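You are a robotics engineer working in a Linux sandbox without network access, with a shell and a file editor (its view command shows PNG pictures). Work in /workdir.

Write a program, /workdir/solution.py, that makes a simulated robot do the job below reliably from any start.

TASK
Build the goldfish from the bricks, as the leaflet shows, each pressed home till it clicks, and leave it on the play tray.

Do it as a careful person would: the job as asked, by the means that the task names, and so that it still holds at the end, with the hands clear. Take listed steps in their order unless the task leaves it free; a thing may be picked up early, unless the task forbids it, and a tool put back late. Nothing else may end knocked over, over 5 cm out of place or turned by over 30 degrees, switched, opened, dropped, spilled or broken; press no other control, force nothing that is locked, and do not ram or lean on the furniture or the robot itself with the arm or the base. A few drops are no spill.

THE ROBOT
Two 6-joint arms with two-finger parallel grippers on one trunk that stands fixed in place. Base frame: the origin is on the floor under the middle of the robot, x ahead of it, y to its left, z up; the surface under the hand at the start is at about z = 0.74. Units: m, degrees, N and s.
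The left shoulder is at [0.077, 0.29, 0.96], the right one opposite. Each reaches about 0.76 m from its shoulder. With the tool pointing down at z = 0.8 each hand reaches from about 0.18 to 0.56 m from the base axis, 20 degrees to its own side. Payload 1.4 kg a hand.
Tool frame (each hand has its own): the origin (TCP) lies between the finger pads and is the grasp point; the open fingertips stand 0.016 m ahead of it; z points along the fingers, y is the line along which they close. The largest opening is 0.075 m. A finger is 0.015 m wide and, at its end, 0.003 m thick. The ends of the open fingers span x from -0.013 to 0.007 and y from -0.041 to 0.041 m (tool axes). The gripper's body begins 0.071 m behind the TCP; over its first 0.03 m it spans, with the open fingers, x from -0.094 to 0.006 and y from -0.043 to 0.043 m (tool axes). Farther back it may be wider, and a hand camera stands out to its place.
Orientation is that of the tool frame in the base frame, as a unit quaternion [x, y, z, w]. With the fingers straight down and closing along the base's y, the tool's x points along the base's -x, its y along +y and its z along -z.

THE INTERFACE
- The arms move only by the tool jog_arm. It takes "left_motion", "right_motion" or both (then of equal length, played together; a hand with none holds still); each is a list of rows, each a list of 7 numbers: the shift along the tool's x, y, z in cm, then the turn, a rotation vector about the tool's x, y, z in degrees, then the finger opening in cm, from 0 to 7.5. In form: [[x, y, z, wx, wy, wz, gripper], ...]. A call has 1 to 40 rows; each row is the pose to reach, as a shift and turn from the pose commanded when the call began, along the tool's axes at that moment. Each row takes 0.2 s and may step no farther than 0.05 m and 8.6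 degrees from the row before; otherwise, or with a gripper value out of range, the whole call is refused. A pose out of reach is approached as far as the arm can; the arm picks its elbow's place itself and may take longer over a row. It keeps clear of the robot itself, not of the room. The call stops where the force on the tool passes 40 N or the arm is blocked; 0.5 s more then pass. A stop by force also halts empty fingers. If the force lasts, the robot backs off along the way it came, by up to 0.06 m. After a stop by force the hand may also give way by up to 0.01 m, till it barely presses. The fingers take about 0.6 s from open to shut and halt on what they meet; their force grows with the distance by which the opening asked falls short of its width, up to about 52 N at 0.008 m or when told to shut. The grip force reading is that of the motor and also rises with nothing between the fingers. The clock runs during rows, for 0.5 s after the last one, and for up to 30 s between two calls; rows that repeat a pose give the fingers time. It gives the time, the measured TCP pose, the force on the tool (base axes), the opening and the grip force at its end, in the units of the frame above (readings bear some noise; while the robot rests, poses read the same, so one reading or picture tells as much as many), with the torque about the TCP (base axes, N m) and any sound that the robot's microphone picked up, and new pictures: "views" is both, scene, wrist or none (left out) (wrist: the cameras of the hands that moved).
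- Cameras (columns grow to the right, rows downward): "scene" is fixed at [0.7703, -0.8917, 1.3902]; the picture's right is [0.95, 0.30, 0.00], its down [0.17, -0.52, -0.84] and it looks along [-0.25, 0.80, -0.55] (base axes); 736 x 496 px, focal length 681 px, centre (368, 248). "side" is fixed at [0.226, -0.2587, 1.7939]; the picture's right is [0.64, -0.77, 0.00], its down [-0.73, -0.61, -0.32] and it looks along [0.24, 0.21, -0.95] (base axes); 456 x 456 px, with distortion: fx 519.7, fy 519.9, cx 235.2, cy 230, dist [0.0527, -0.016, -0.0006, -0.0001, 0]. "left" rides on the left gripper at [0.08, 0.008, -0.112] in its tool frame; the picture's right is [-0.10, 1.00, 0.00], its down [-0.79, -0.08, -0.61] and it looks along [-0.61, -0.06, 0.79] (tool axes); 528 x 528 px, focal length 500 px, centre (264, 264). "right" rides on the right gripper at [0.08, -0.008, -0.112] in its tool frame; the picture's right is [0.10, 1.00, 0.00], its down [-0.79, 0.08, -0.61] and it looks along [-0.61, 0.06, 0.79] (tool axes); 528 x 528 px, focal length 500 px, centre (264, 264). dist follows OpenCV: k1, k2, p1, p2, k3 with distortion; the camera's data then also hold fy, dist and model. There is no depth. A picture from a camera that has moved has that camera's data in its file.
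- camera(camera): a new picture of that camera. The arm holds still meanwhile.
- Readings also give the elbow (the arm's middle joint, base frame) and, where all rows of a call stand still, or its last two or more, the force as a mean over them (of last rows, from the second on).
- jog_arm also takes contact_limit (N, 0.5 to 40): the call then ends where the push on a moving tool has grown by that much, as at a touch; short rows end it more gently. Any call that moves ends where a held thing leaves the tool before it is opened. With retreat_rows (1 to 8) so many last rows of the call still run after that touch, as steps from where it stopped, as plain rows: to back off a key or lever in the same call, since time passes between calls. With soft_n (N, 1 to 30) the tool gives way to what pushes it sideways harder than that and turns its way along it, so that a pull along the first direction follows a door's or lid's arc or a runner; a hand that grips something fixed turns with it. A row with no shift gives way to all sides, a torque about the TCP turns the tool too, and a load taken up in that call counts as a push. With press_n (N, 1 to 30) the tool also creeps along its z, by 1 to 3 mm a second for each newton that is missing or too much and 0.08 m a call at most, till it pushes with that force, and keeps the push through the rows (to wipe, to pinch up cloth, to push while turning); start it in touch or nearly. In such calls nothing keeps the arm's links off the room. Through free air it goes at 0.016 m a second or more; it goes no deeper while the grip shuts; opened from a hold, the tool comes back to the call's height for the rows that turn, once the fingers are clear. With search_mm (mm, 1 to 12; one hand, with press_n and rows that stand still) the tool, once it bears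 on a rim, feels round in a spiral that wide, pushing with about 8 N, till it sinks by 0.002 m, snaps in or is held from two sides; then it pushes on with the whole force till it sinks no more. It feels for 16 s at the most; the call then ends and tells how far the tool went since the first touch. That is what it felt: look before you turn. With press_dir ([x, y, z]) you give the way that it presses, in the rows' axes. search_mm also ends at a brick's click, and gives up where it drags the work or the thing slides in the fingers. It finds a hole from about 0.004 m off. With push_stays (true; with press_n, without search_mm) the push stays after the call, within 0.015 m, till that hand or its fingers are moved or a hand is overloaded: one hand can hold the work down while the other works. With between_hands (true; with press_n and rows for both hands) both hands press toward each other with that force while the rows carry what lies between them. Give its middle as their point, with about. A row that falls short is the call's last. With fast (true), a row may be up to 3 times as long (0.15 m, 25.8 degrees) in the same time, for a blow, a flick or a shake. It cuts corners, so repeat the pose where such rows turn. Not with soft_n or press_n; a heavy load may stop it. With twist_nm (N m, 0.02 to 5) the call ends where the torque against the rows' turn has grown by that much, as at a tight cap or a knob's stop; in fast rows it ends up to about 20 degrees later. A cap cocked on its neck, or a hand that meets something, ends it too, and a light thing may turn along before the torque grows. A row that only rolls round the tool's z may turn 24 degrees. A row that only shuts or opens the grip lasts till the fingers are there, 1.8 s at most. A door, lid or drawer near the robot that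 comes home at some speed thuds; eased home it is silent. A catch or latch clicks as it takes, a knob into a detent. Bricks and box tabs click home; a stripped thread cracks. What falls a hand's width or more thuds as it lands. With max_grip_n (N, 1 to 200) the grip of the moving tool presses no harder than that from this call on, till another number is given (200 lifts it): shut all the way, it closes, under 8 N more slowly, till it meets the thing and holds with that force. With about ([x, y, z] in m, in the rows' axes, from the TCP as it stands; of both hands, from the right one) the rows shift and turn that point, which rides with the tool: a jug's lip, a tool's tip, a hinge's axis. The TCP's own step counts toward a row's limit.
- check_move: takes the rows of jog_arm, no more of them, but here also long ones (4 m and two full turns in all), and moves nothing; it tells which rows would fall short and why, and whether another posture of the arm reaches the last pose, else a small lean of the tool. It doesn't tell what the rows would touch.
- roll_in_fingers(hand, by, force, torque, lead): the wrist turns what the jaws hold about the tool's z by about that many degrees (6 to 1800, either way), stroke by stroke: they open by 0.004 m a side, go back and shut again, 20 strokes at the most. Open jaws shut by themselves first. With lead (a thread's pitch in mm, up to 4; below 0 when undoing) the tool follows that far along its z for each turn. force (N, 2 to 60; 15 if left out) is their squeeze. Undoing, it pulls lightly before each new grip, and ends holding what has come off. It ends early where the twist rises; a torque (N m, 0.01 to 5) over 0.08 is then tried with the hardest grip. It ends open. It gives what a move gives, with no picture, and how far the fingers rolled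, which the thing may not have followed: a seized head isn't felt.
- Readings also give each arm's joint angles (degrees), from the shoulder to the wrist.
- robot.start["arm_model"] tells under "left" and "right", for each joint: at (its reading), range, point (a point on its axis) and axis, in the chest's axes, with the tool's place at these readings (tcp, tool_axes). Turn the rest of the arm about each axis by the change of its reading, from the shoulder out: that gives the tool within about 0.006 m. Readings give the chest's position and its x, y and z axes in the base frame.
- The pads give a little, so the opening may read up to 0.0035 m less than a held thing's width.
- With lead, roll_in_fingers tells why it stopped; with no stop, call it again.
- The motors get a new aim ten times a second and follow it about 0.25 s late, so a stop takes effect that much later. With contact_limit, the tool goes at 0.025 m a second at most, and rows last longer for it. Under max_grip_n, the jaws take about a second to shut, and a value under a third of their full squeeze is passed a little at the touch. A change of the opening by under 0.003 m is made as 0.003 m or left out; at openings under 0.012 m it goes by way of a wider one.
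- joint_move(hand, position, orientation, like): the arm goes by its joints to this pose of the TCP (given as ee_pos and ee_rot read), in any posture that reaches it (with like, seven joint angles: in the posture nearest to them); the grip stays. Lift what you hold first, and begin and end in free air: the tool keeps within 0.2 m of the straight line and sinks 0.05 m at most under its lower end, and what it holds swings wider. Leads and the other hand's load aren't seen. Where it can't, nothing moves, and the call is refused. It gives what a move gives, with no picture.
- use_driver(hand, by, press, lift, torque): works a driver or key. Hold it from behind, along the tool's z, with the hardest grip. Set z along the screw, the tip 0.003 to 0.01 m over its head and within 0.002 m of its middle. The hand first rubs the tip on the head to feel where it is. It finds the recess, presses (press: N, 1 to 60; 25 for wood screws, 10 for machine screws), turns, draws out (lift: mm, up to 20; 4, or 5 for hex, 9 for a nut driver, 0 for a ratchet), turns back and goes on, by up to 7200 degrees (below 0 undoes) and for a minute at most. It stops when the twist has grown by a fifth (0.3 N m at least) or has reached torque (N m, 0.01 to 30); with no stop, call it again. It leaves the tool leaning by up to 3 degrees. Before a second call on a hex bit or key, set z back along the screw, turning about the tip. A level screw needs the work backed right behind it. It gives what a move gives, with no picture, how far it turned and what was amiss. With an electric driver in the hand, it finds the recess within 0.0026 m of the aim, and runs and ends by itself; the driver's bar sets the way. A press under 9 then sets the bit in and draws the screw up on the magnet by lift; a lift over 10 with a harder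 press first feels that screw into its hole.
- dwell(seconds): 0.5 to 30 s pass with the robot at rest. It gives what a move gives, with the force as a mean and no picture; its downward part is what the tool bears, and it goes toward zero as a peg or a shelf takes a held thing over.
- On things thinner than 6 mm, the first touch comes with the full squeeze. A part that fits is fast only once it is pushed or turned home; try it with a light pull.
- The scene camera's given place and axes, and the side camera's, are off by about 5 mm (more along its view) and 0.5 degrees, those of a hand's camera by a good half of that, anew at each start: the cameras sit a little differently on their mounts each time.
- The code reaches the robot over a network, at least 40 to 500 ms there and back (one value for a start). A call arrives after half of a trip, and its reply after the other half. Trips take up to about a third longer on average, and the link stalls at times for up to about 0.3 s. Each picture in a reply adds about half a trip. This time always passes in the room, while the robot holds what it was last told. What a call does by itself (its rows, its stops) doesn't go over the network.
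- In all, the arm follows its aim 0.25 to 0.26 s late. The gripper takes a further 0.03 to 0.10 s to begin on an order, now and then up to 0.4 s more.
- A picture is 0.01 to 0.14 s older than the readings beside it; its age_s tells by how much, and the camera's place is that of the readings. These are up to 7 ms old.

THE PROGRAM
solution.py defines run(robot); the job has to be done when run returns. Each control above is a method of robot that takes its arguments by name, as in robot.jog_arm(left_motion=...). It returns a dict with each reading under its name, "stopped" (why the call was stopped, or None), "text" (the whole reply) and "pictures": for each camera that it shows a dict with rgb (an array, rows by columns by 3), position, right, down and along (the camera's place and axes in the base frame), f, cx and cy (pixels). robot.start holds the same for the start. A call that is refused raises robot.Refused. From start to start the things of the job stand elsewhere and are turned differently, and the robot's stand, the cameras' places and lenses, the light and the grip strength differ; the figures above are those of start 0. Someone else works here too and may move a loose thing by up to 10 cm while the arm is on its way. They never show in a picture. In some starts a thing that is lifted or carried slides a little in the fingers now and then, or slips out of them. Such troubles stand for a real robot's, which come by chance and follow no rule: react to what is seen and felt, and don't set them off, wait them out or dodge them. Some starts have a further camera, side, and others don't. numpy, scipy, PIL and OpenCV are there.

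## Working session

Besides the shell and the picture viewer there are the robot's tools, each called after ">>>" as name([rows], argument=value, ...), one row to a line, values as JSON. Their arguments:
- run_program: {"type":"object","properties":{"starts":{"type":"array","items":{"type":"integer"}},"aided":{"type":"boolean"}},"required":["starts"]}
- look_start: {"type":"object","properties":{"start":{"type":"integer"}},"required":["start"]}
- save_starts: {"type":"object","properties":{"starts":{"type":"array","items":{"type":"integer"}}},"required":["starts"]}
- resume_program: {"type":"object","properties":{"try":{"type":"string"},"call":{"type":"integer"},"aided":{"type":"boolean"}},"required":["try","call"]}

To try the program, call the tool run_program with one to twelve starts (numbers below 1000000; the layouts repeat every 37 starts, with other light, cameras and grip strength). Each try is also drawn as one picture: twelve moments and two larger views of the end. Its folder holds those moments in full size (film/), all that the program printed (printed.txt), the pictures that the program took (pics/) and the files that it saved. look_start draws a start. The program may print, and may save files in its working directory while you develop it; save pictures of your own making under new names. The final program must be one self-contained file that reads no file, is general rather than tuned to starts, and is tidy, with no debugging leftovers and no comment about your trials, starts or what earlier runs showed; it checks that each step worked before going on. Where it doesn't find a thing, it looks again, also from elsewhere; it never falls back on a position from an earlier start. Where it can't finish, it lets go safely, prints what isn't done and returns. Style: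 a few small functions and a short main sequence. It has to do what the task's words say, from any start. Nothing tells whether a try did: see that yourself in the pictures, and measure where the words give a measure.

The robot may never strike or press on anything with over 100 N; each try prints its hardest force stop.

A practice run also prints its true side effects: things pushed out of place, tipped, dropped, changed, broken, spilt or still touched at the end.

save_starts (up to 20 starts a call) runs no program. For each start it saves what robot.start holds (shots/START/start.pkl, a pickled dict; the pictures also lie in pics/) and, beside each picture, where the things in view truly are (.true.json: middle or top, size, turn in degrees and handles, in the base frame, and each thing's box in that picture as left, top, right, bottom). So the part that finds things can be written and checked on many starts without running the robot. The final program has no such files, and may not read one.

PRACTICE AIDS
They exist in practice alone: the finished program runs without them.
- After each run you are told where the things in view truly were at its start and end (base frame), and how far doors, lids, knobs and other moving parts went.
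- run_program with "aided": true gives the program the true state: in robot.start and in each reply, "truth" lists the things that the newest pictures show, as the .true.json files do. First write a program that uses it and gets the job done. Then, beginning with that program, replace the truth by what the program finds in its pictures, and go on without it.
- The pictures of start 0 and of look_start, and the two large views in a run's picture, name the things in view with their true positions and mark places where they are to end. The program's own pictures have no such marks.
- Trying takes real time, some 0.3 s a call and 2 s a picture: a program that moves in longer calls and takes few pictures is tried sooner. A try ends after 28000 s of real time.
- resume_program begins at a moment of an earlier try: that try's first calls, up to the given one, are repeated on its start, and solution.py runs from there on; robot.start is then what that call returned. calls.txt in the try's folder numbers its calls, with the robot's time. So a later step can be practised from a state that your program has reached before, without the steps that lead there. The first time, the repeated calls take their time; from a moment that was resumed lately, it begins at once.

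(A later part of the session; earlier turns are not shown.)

View /workdir/dev/v0.png

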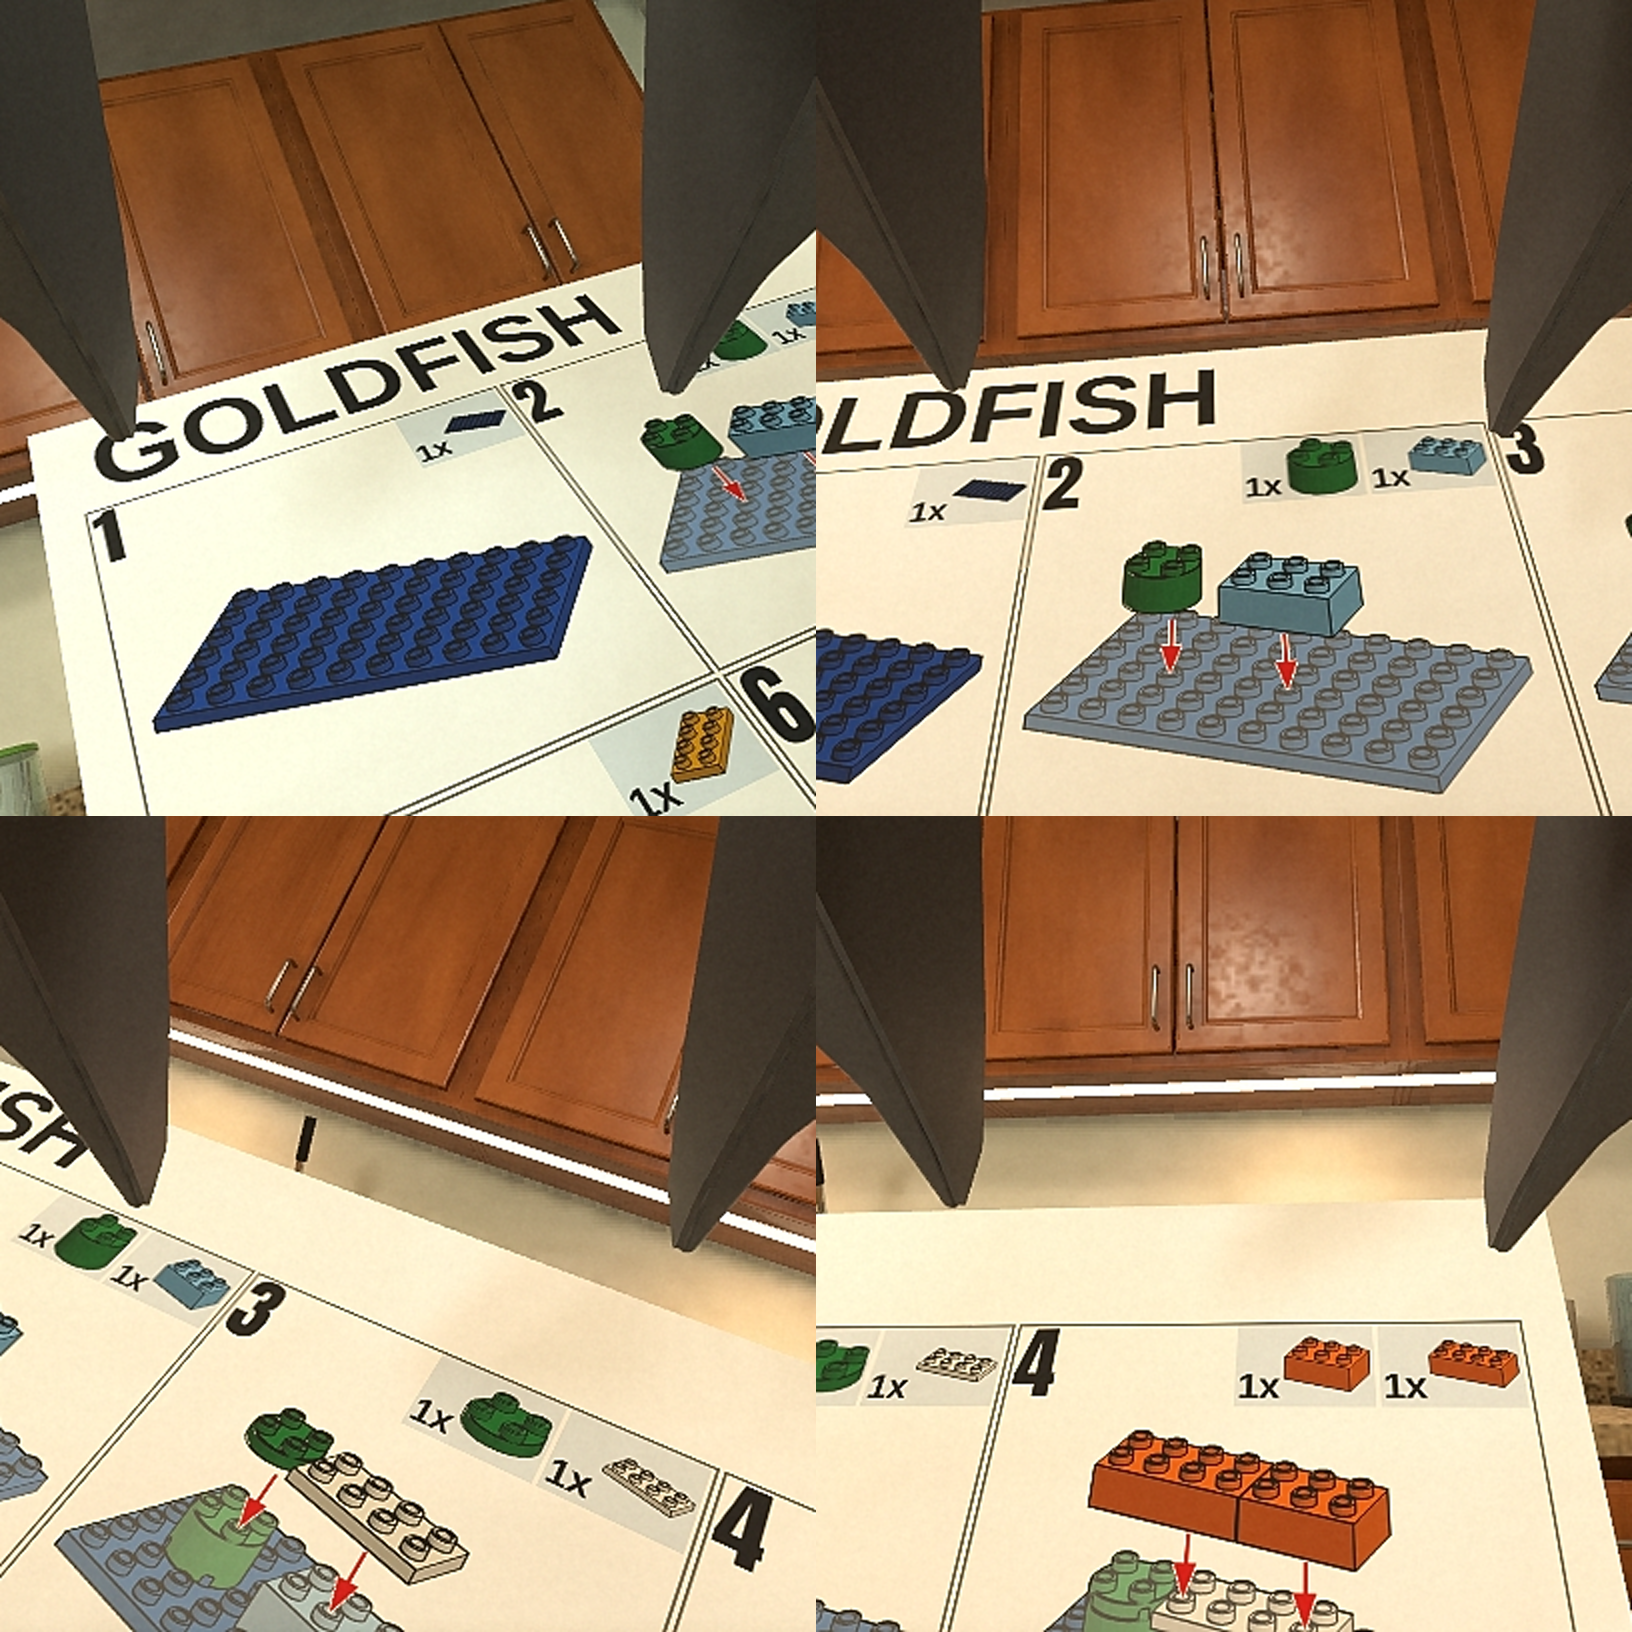

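View /workdir/dev/v1.png

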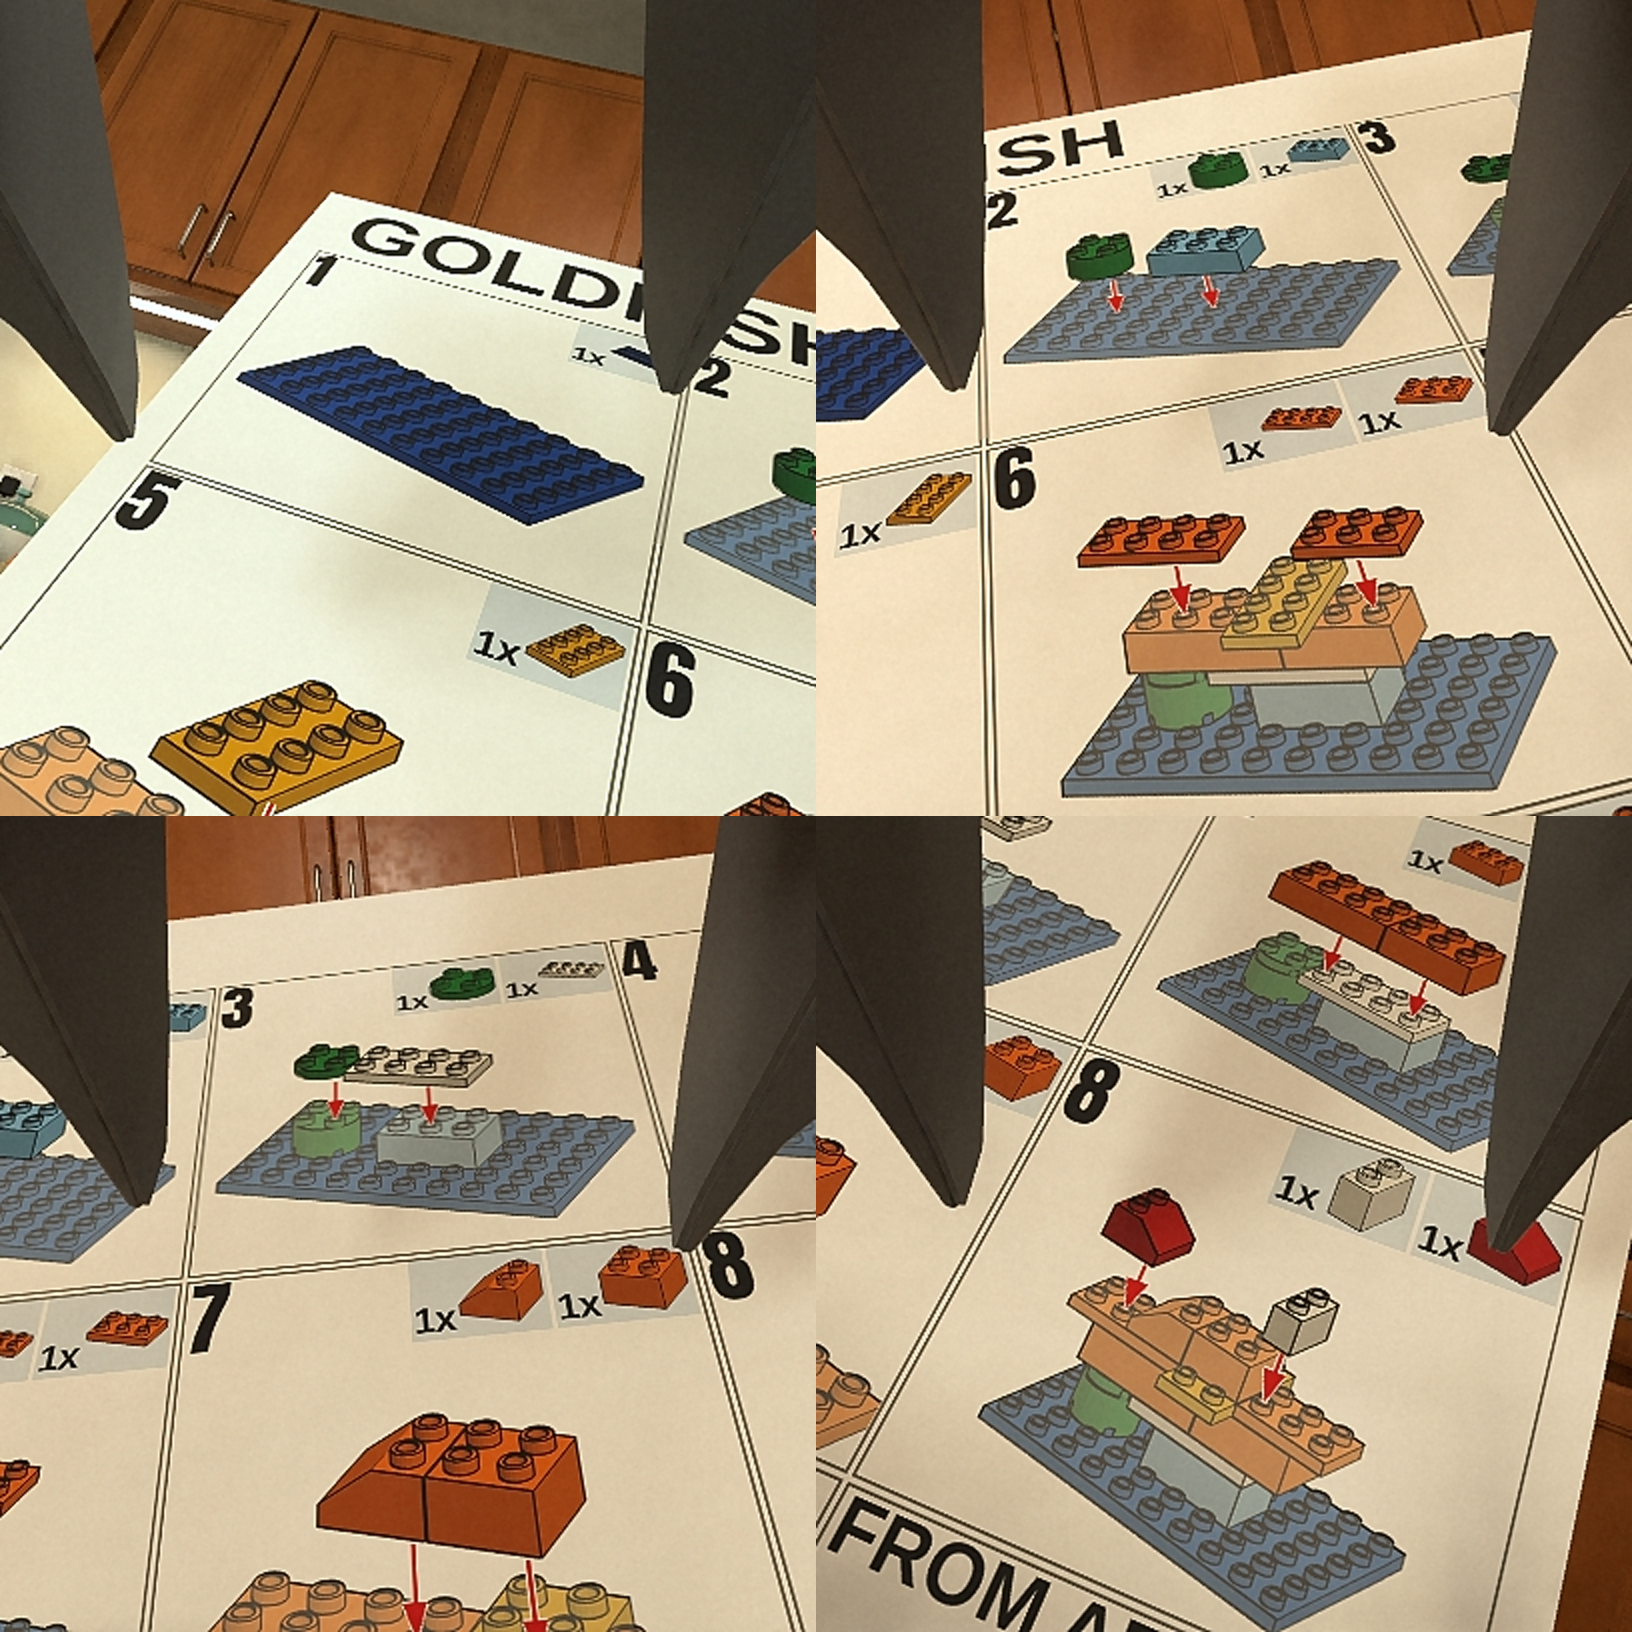

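View /workdir/dev/v2.png

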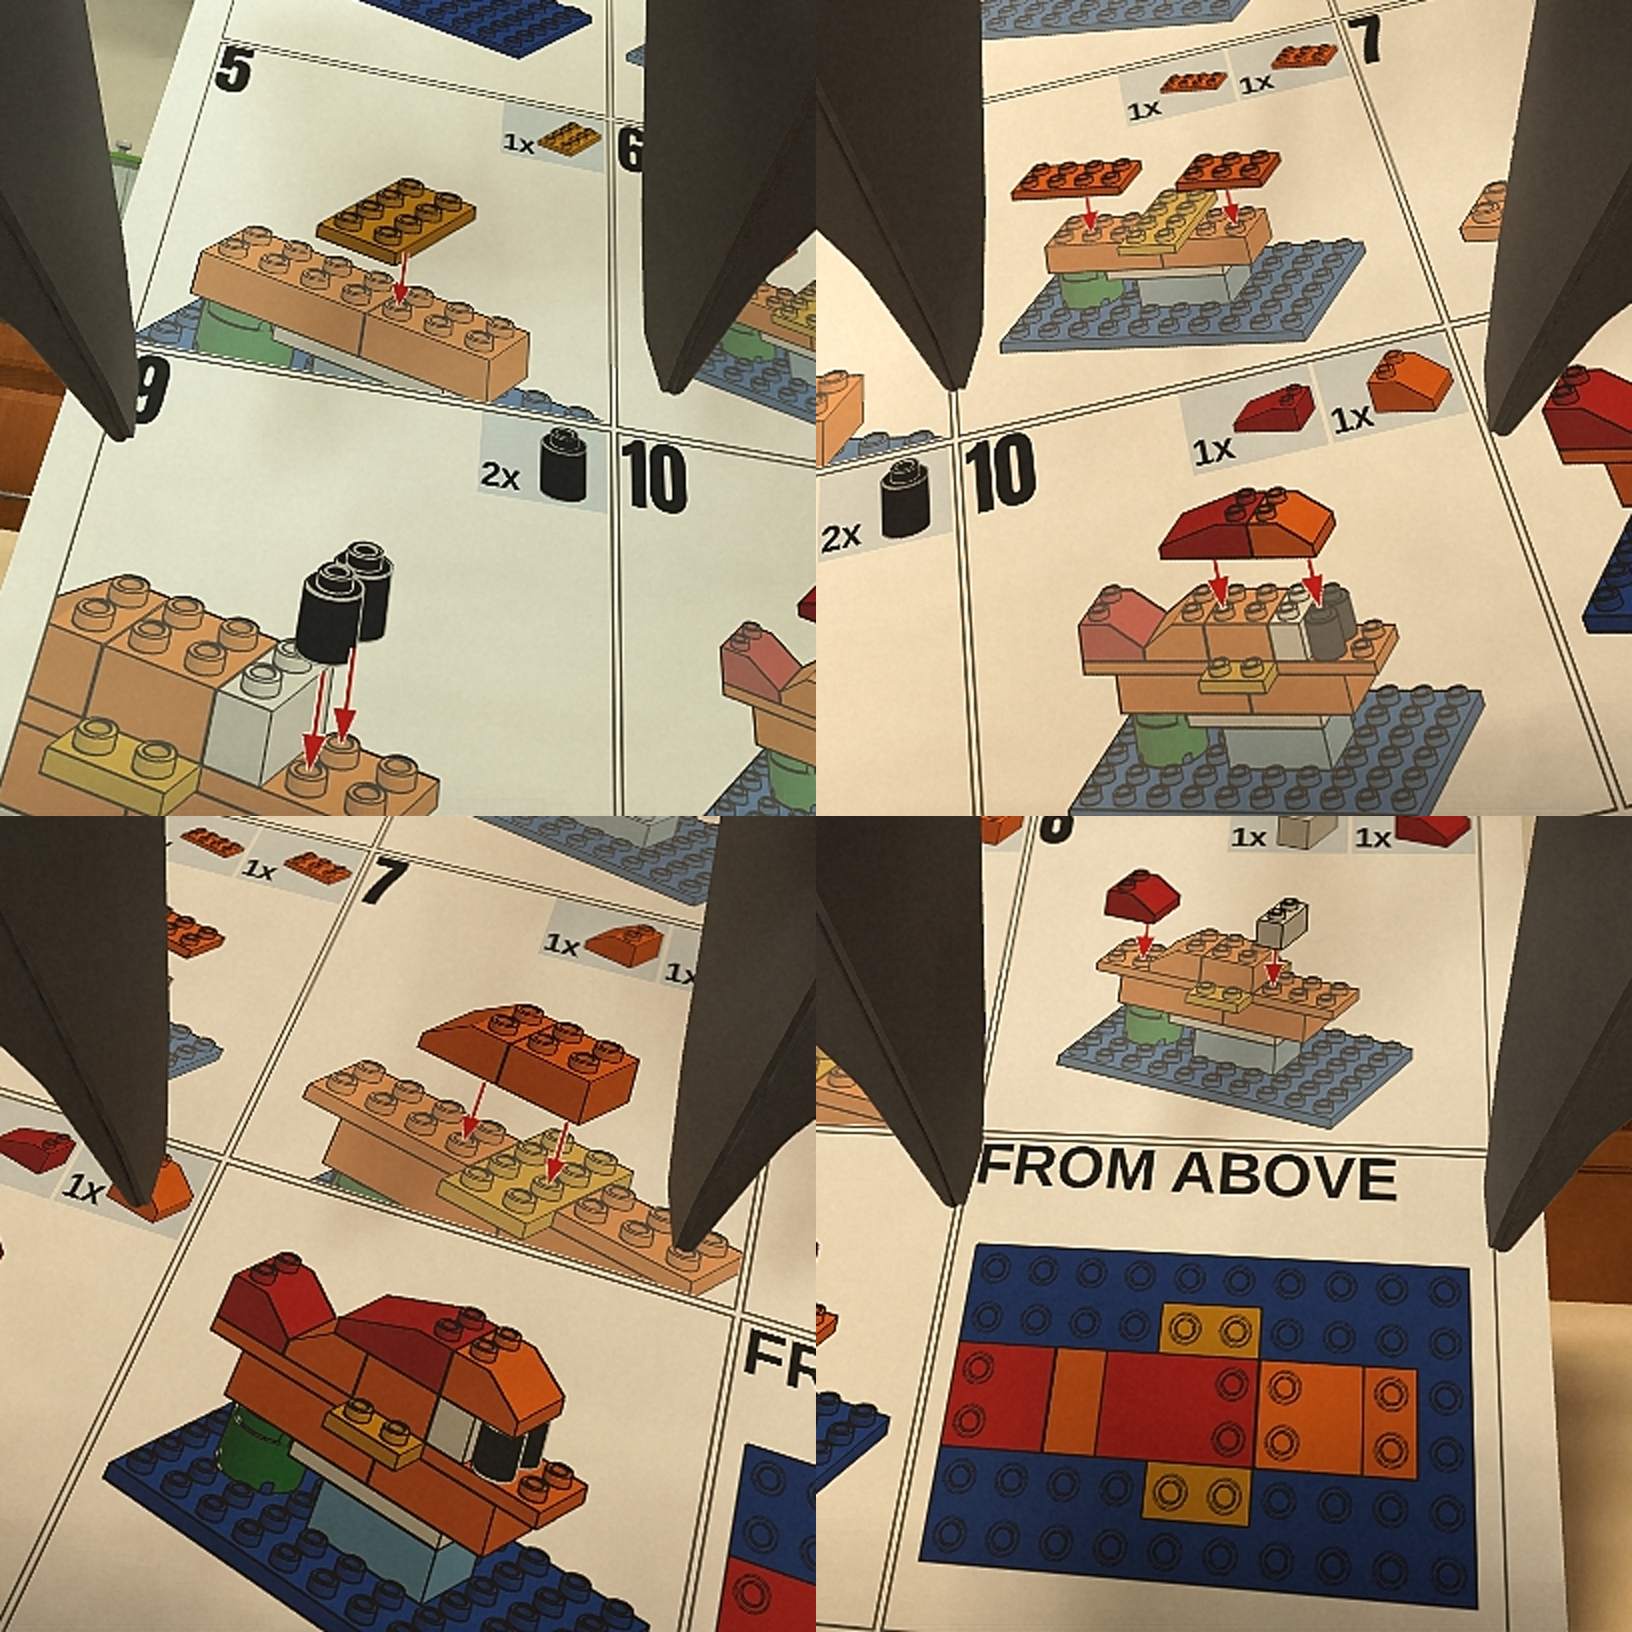

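```bash
cd /workdir
cat > solution.py <<'E'
import numpy as np, pickle
from scipy.spatial.transform import Rotation as Rot
DOWN=Rot.from_quat([0,1,0,0]).as_matrix()
LOG=[]
def pose(r,h): return np.array(r[h+'_ee_pos']),Rot.from_quat(r[h+'_ee_rot']).as_matrix()
def jog(robot,tag,**kw):
    r=robot.jog_arm(**kw);LOG.append((tag,kw,r));return r
def go(robot,r,h,p,R,g=7.5,views=None):
    p0,R0=pose(r,h)
    d=R0.T@(p-p0);w=Rot.from_matrix(R0.T@R).as_rotvec(degrees=True)
    n=int(max(np.linalg.norm(d)/0.03,np.linalg.norm(w)/6,1))+1
    rows=[[*(d*100*k/n),*(w*k/n),g] for k in range(1,n+1)]
    kw={h+'_motion':rows+rows[-1:]}
    if views: kw['views']=views
    return jog(robot,'go',**kw)
def ori(yaw,tilt): return Rot.from_euler('ZY',[yaw,-tilt],degrees=True).as_matrix()@DOWN
def run(robot):
    r=robot.start
    h='right'
    r=go(robot,r,h,np.array([0.40,-0.25,0.88]),ori(0,0),views='wrist')
    r=go(robot,r,h,np.array([0.45,-0.22,0.82]),ori(0,0),views='wrist')
    r=go(robot,r,h,np.array([0.45,-0.22,0.82]),ori(90,0),views='wrist')
    r=go(robot,r,h,np.array([0.54,-0.19,0.80]),ori(90,10),views='wrist')
    r=go(robot,r,h,np.array([0.45,-0.05,0.85]),ori(90,10),views='wrist')
    r=go(robot,r,h,np.array([0.45,-0.02,0.80]),ori(90,10),views='wrist')
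    for ax in range(3):
        for s in (1,1,1,1,1,1,-1,-1,-1,-1,-1,-1):
            row=[0,0,0,0,0,0,7.5];row[ax]=0.15*s
            r=jog(robot,f'step{ax}',right_motion=[row,row],views='wrist')
    for ax in range(3,6):
        for s in (1,1,1,-1,-1,-1):
            row=[0,0,0,0,0,0,7.5];row[ax]=1.0*s
            r=jog(robot,f'step{ax}',right_motion=[row,row],views='wrist')
    for g in (5,3.2,1.6,0):
        r=jog(robot,f'grip',right_motion=[[0,0,0,0,0,0,g]]*3,views='wrist')
    r=go(robot,r,h,np.array([0.35,-0.4,0.9]),ori(0,0))
    h='left'
    r=go(robot,r,h,np.array([0.40,0.25,0.88]),ori(0,0),views='wrist')
    r=go(robot,r,h,np.array([0.41,0.22,0.80]),ori(0,0),views='wrist')
    r=go(robot,r,h,np.array([0.50,0.2,0.80]),ori(0,0),views='wrist')
    r=go(robot,r,h,np.array([0.57,0.18,0.80]),ori(0,25),views='wrist')
    r=go(robot,r,h,np.array([0.50,0.22,0.80]),ori(-90,0),views='wrist')
    r=go(robot,r,h,np.array([0.45,0.02,0.82]),ori(-90,10),views='wrist')
    r=go(robot,r,h,np.array([0.45,0.0,0.80]),ori(-90,30),views='wrist')
    r=go(robot,r,h,np.array([0.43,0.0,0.80]),ori(0,0),views='wrist')
    r=go(robot,r,h,np.array([0.43,0.0,0.80]),ori(0,30),views='wrist')
    pickle.dump(LOG,open('log.pkl','wb'))
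E
```

```text
(no output)
```

>>> run_program(starts=[29])

```text
start 29: the program ran to its end; ended at 99 s after 74 calls; force stops 0; side effects: none; picture: runs/006_start29/film.png
truly, at the start (base frame, m): play tray top [0.525, 0.013, 0.744], turned -93.0 degrees; blue base plate middle [0.458, 0.015, 0.749], turned 88.0 degrees; light blue two-by-three brick middle [0.612, 0.029, 0.756], turned -94.0 degrees; green round brick middle [0.42, -0.12, 0.756], turned -92.0 degrees; white two-by-four building plate middle [0.502, 0.277, 0.749], turned -90.0 degrees; green round plate middle [0.481, -0.127, 0.749], turned 89.0 degrees; orange two-by-four brick middle [0.562, 0.275, 0.756], turned 88.0 degrees; orange two-by-three brick middle [0.538, -0.198, 0.756], turned 90.0 degrees; yellow two-by-four building plate middle [0.475, -0.206, 0.749], turned 87.0 degrees; orange two-by-three building plate middle [0.616, 0.107, 0.749], turned -94.0 degrees; orange two-by-four building plate middle [0.624, 0.269, 0.749], turned -92.0 degrees; orange two-by-two brick middle [0.417, -0.187, 0.756], turned -96.0 degrees; orange two-by-two sloped brick middle [0.539, -0.131, 0.756], turned -95.0 degrees; red two-by-two sloped brick middle [0.5, 0.2, 0.756], turned 84.0 degrees; white one-by-two brick middle [0.433, 0.3, 0.756], turned -96.0 degrees; black round brick middle [0.429, 0.243, 0.756], turned 89.0 degrees
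truly, at the end (base frame, m): play tray top [0.525, 0.013, 0.744], turned -93.0 degrees; blue base plate middle [0.458, 0.015, 0.749], turned 88.0 degrees; light blue two-by-three brick middle [0.612, 0.029, 0.756], turned -94.0 degrees; green round brick middle [0.42, -0.12, 0.756], turned -92.0 degrees; white two-by-four building plate middle [0.502, 0.277, 0.749], turned -90.0 degrees; green round plate middle [0.481, -0.127, 0.749], turned 89.0 degrees; orange two-by-four brick middle [0.562, 0.275, 0.756], turned 88.0 degrees; orange two-by-three brick middle [0.538, -0.198, 0.756], turned 90.0 degrees; yellow two-by-four building plate middle [0.475, -0.206, 0.749], turned 87.0 degrees; orange two-by-three building plate middle [0.616, 0.107, 0.749], turned -94.0 degrees; orange two-by-four building plate middle [0.624, 0.269, 0.749], turned -92.0 degrees; orange two-by-two brick middle [0.417, -0.187, 0.756], turned -96.0 degrees; orange two-by-two sloped brick middle [0.539, -0.131, 0.756], turned -95.0 degrees; red two-by-two sloped brick middle [0.5, 0.2, 0.756], turned 84.0 degrees; white one-by-two brick middle [0.433, 0.3, 0.756], turned -96.0 degrees; black round brick middle [0.429, 0.243, 0.756], turned 89.0 degrees
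```

```bash
cd /workdir; cat > dev/e1.py <<'E'
import sys; sys.path.insert(0,'dev')
from kin import *
import cv2
L=pickle.load(open('runs/006_start29/log.pkl','rb'))
ims=[];prev=None
for i,(tag,kw,r) in enumerate(L):
    h='right' if 'right_motion' in kw else 'left'
    p=np.array(r[h+'_ee_pos']);R=Rot.from_quat(r[h+'_ee_rot']).as_matrix()
    if prev is not None and tag.startswith('step'):
        print(i,tag,max(kw[h+'_motion'][0][:6],key=abs),(prev[1].T@(p-prev[0])*1000).round(1),Rot.from_matrix(prev[1].T@R).as_rotvec(degrees=True).round(2),r[h+'_ft_force'],r[h+'_joint angles'])
    else: print(i,tag,p,r[h+'_grip_width'],r[h+'_joint angles'])
    prev=p,R
    if 'views' in kw and not tag.startswith('step'):
        im=r['pictures'][h]['rgb'][...,::-1].copy();cv2.putText(im,str(i),(5,25),0,0.8,(0,255,255),2);ims.append(im)
print(len(ims))
for k,sel in enumerate([ims[1:6]+ims[7:8],ims[11:]+ims[9:10]]):
    cv2.imwrite(f'dev/v{k}.png',np.vstack([np.hstack(sel[i:i+3]) for i in range(0,len(sel),3)]))
E
python3 dev/e1.py
```

```text
0 go [ 0.3965 -0.2482  0.8798] 0.0749 [7.6, 28.2, 0.0, 92.4, 59.9, 89.8, 7.7]
1 go [ 0.4522 -0.2226  0.8239] 0.0749 [10.1, 44.3, 0.0, 79.0, 56.4, 89.9, 9.8]
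2 go [ 0.4499 -0.22    0.8111] 0.0749 [17.7, 39.7, 0.0, 90.6, 50.8, 90.2, -71.4]
3 go [ 0.5455 -0.1868  0.8138] 0.0749 [15.0, 56.9, 0.0, 57.2, 61.3, 81.1, -75.4]
4 go [ 0.4526 -0.0541  0.8368] 0.0749 [33.3, 49.3, 0.0, 65.8, 60.2, 80.9, -56.7]
5 go [ 0.4433 -0.0206  0.8149] 0.0749 [37.3, 52.8, 0.0, 64.6, 56.6, 81.6, -52.2]
6 step0 0.15 [-0.  -0.1 -0.1] [-0.   -0.16 -0.  ] [-2.8, -1.3, 0.7] [37.3, 52.8, 0.0, 64.6, 56.5, 81.6, -52.2]
7 step0 0.15 [-0.5 -1.4 -0. ] [ 0.32 -0.16 -0.03] [0.2, 0.4, 0.2] [37.2, 52.8, 0.0, 64.7, 56.2, 81.6, -52.2]
8 step0 0.15 [ 0.5 -0.2  0.2] [ 0.01 -0.01  0.08] [0.5, 0.8, 0.7] [37.2, 52.8, 0.0, 64.7, 56.2, 81.6, -52.2]
9 step0 0.15 [3.4 1.8 3. ] [-0.4   0.25  0.12] [1.6, 0.7, 0.2] [37.0, 52.8, 0.0, 65.6, 55.8, 81.5, -52.2]
10 step0 0.15 [0.9 0.6 1.3] [-0.07  0.23  0.09] [1.3, 1.2, 0.1] [37.0, 52.7, 0.0, 65.9, 55.6, 81.5, -52.2]
11 step0 0.15 [1.  0.6 0.8] [-0.08  0.08  0.01] [1.2, 2.2, -1.2] [37.0, 52.8, 0.0, 66.1, 55.4, 81.5, -52.2]
12 step0 -0.15 [-1.1  0.8  0.2] [-0.01  0.01 -0.08] [1.9, 1.7, -0.3] [37.1, 52.8, 0.0, 66.2, 55.4, 81.6, -52.2]
13 step0 -0.15 [-0.9  0.5  0.3] [-0.01 -0.01 -0.08] [0.5, -1.2, -0.8] [37.2, 52.8, 0.0, 66.2, 55.4, 81.6, -52.2]
14 step0 -0.15 [ 1.  -0.5  0. ] [0.01 0.01 0.08] [-4.1, -2.8, -0.4] [37.1, 52.8, 0.0, 66.1, 55.5, 81.6, -52.2]
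15 step0 -0.15 [-0.8  0.2 -0.2] [-0.01 -0.01 -0.08] [-1.6, -1.0, -0.4] [37.2, 52.8, 0.0, 66.1, 55.5, 81.6, -52.2]
16 step0 -0.15 [-4.2 -3.8 -3.3] [ 0.81 -0.65 -0.07] [-3.0, -3.1, 0.3] [37.3, 52.8, 0.0, 65.1, 55.5, 81.6, -52.2]
17 step0 -0.15 [-1.8 -1.8 -1.3] [ 0.23 -0.24 -0.18] [-2.7, -2.7, 0.6] [37.3, 52.9, 0.0, 64.6, 55.5, 81.6, -52.1]
18 step1 0.15 [-0.8  0.7  0.1] [0. 0. 0.] [-0.7, -1.7, 0.3] [37.4, 52.9, 0.0, 64.6, 55.5, 81.6, -52.0]
19 step1 0.15 [-1.3  0.9  0.2] [-0.08 -0.08  0.01] [-0.5, -0.8, -0.3] [37.6, 52.9, 0.0, 64.6, 55.5, 81.6, -51.8]
20 step1 0.15 [2.1 3.  2. ] [-0.48  0.49  0.13] [1.3, -0.4, 0.4] [37.7, 52.9, 0.0, 65.2, 55.5, 81.6, -51.8]
21 step1 0.15 [1.6 1.6 1.6] [-0.15  0.15  0.1 ] [2.0, 1.5, 0.1] [37.7, 52.9, 0.0, 65.6, 55.5, 81.6, -51.8]
22 step1 0.15 [0.4 2.9 2.2] [-0.32  0.16  0.03] [1.5, 1.4, -0.9] [37.8, 52.8, 0.0, 66.2, 55.2, 81.6, -51.6]
23 step1 0.15 [1.  2.  1.7] [-0.31  0.33  0.11] [2.8, 0.8, 0.5] [37.9, 52.8, 0.0, 66.7, 55.2, 81.6, -51.5]
24 step1 -0.15 [ 0.1 -0.   0.1] [-0.16  0.    0.01] [1.6, 1.2, 0.2] [37.9, 52.9, 0.0, 66.6, 55.2, 81.6, -51.5]
25 step1 -0.15 [-0.   0.  -0.1] [ 0.16 -0.   -0.01] [1.8, 0.6, -1.1] [37.9, 52.9, 0.0, 66.7, 55.2, 81.6, -51.5]
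26 step1 -0.15 [-0.1 -0.3  0. ] [0. 0. 0.] [-0.9, -0.7, -0.5] [37.9, 52.9, 0.0, 66.6, 55.2, 81.6, -51.5]
27 step1 -0.15 [-0.7 -1.4 -1.1] [ 0.16 -0.16 -0.02] [-1.9, -2.2, -1.4] [37.9, 52.9, 0.0, 66.3, 55.2, 81.6, -51.5]
28 step1 -0.15 [-3.6 -4.4 -3.5] [ 0.8  -0.65 -0.16] [-2.4, -1.1, -1.2] [37.8, 52.9, 0.0, 65.3, 55.2, 81.6, -51.5]
29 step1 -0.15 [-1.5 -2.9 -1.6] [ 0.33 -0.33  0.05] [-3.3, -1.4, -0.2] [37.7, 53.1, 0.0, 64.6, 55.3, 81.6, -51.6]
30 step2 0.15 [0.1 0.  0.4] [0. 0. 0.] [-3.5, -1.4, 0.2] [37.7, 53.1, 0.0, 64.6, 55.3, 81.6, -51.6]
31 step2 0.15 [-0.5  0.4  0.8] [-0.17  0.17 -0.07] [-1.6, -1.0, 0.6] [37.8, 53.3, 0.0, 64.5, 55.3, 81.6, -51.5]
32 step2 0.15 [0.5 0.1 1.3] [-0.08  0.08  0.01] [-1.1, -2.0, 0.5] [37.7, 53.4, 0.0, 64.4, 55.3, 81.6, -51.5]
33 step2 0.15 [ 0.5 -0.   0.5] [0. 0. 0.] [-1.3, -0.5, 0.0] [37.7, 53.6, 0.0, 64.4, 55.3, 81.6, -51.5]
34 step2 0.15 [0.6 0.6 1.4] [-0.16  0.16  0.02] [-1.7, -1.9, 0.4] [37.8, 53.7, 0.0, 64.4, 55.3, 81.6, -51.5]
35 step2 0.15 [ 0.4 -0.3 -0.1] [ 0.1  -0.08  0.15] [-0.8, -0.3, 1.1] [37.7, 53.7, 0.0, 64.4, 55.3, 81.6, -51.6]
36 step2 -0.15 [-0.2  0.2 -0.1] [-0.1   0.08 -0.15] [-1.9, -0.7, 1.7] [37.7, 53.7, 0.0, 64.4, 55.3, 81.6, -51.5]
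37 step2 -0.15 [-0.  -0.1 -0.1] [0. 0. 0.] [0.0, -0.9, 0.8] [37.7, 53.7, 0.0, 64.4, 55.3, 81.6, -51.5]
38 step2 -0.15 [ 0.1 -0.  -0. ] [ 0.1  -0.08  0.15] [-0.7, -0.4, -0.3] [37.7, 53.7, 0.0, 64.4, 55.3, 81.6, -51.5]
39 step2 -0.15 [ 0.3 -0.3  0.3] [0. 0. 0.] [-1.4, -1.4, -0.3] [37.7, 53.7, 0.0, 64.4, 55.3, 81.6, -51.6]
40 step2 -0.15 [-0.   0.  -0.2] [0. 0. 0.] [-1.1, -0.9, 0.1] [37.7, 53.7, 0.0, 64.4, 55.3, 81.6, -51.6]
41 step2 -0.15 [ 0.2 -0.1 -0.2] [0. 0. 0.] [-2.8, -1.3, 0.0] [37.6, 53.7, 0.0, 64.4, 55.4, 81.6, -51.6]
42 step3 1.0 [3.5 2.5 5.4] [0.01 0.65 0.08] [2.3, 1.8, -1.0] [37.7, 53.6, 0.0, 66.0, 54.1, 82.1, -51.5]
43 step3 1.0 [1.7 0.3 0.6] [ 0.65  0.32 -0.06] [2.1, 2.5, -0.6] [37.9, 53.0, 0.0, 67.4, 53.1, 82.8, -51.2]
44 step3 1.0 [ 0.5 -0.3 -0.1] [ 0.75 -0.08  0.26] [2.5, 1.0, -0.1] [37.9, 52.3, 0.0, 68.7, 51.8, 83.2, -50.9]
45 step3 -1.0 [-2.5 -2.4 -3.6] [ 0.15 -0.33 -0.09] [-2.0, -2.8, 0.6] [37.9, 52.4, 0.0, 67.6, 52.5, 83.0, -51.0]
46 step3 -1.0 [-1.6 -1.4 -4.2] [ 0.09 -0.07  0.07] [-2.4, -2.2, 0.0] [37.8, 52.4, 0.0, 66.6, 53.4, 83.0, -51.0]
47 step3 -1.0 [-2.1 -1.2 -5.1] [-0.42 -0.08 -0.12] [-2.5, -1.6, 0.0] [37.7, 52.7, 0.0, 64.6, 55.3, 82.6, -51.2]
48 step4 1.0 [-0.9  0.1  1.3] [-0.25  0.4  -0.06] [-3.6, -2.6, -0.7] [37.9, 53.4, 0.0, 63.6, 56.0, 82.8, -51.2]
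49 step4 1.0 [-0.  -0.8 -0.7] [-0.56  0.74  0.04] [-3.8, -2.9, -0.1] [37.9, 54.6, 0.0, 61.3, 58.1, 83.0, -51.2]
50 step4 1.0 [ 0.6 -0.4  0.4] [ 0.08  0.89 -0.01] [-2.9, -2.3, 0.2] [38.1, 55.1, 0.0, 60.4, 58.9, 83.8, -51.1]
51 step4 -1.0 [ 0.2 -0.4 -0.1] [ 0.08 -0.08 -0.01] [-0.2, 0.8, 0.9] [38.1, 55.1, 0.0, 60.4, 58.8, 83.7, -51.2]
52 step4 -1.0 [5.6 5.  8. ] [-0.95  0.33  0.31] [1.9, 2.5, 0.4] [37.9, 55.1, 0.0, 62.5, 57.7, 83.4, -51.2]
53 step4 -1.0 [0.2 1.9 3.9] [-0.48 -0.65  0.11] [3.0, 2.7, 0.4] [37.8, 55.0, 0.0, 63.6, 56.8, 82.6, -51.2]
54 step5 1.0 [ 0.2 -0.  -0. ] [0. 0. 0.] [2.3, 3.3, -0.5] [37.8, 55.0, 0.0, 63.6, 56.8, 82.6, -51.1]
55 step5 1.0 [-0.3  0.2  0. ] [-0.02 -0.09  0.81] [3.5, 2.3, -0.1] [37.8, 55.0, 0.0, 63.6, 56.7, 82.6, -50.2]
56 step5 1.0 [0.  0.7 0.1] [ 0.09 -0.01  1.13] [-0.3, 0.6, -0.6] [37.8, 55.0, 0.0, 63.6, 56.6, 82.6, -49.2]
57 step5 -1.0 [-0.2  0.  -0.2] [-0.01  0.   -0.16] [1.6, 1.5, -1.0] [37.8, 55.0, 0.0, 63.6, 56.6, 82.5, -49.4]
58 step5 -1.0 [-0.7 -1.2  0.2] [ 0.18 -0.25 -0.75] [3.1, 2.8, -0.6] [37.8, 55.0, 0.0, 63.6, 56.3, 82.5, -50.0]
59 step5 -1.0 [ 0.2  0.9 -0. ] [-0.33 -0.06 -1.03] [2.8, 2.5, -0.2] [37.8, 54.8, 0.0, 63.9, 56.4, 82.3, -51.1]
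60 grip [ 0.4411 -0.0194  0.8023] 0.0499 [37.8, 54.6, 0.0, 64.3, 56.0, 82.2, -51.3]
61 grip [ 0.441  -0.0195  0.8021] 0.032 [37.8, 54.6, 0.0, 64.3, 56.0, 82.2, -51.3]
62 grip [ 0.441  -0.0195  0.8021] 0.0161 [37.8, 54.6, 0.0, 64.3, 56.0, 82.2, -51.3]
63 grip [ 0.441  -0.0195  0.8021] 0.0 [37.8, 54.6, 0.0, 64.3, 56.0, 82.2, -51.3]
64 go [ 0.3523 -0.398   0.8947] 0.0749 [-16.9, 19.3, 0.0, 101.4, 59.0, 88.3, -17.9]
65 go [0.3955 0.2506 0.8829] 0.0749 [7.4, 27.4, 0.0, 92.8, 60.1, 89.8, 7.1]
66 go [0.4162 0.2195 0.8029] 0.0749 [11.3, 38.7, 0.0, 94.1, 46.5, 89.9, 11.4]
67 go [0.5003 0.1999 0.7961] 0.0749 [11.6, 59.7, 0.0, 57.0, 63.1, 89.9, 11.9]
68 go [0.5652 0.1829 0.7889] 0.0749 [13.8, 53.2, 0.0, 71.6, 33.0, 95.7, 12.5]
69 go [0.5019 0.2195 0.799 ] 0.0749 [15.7, 49.5, 0.0, 75.6, 53.8, 90.1, -73.5]
70 go [0.4491 0.0193 0.8263] 0.0749 [37.5, 52.4, 0.0, 62.8, 57.9, 83.0, -52.9]
71 go [0.4463 0.001  0.7906] 0.0749 [33.3, 48.8, 0.0, 79.7, 35.9, 65.2, -52.8]
72 go [ 0.4317 -0.0038  0.8136] 0.0749 [36.0, 62.9, 0.0, 46.7, 68.3, 89.2, 35.7]
73 go [0.4291 0.0045 0.7867] 0.0749 [42.4, 43.7, 0.0, 90.5, 25.3, 109.8, 38.8]
19
```

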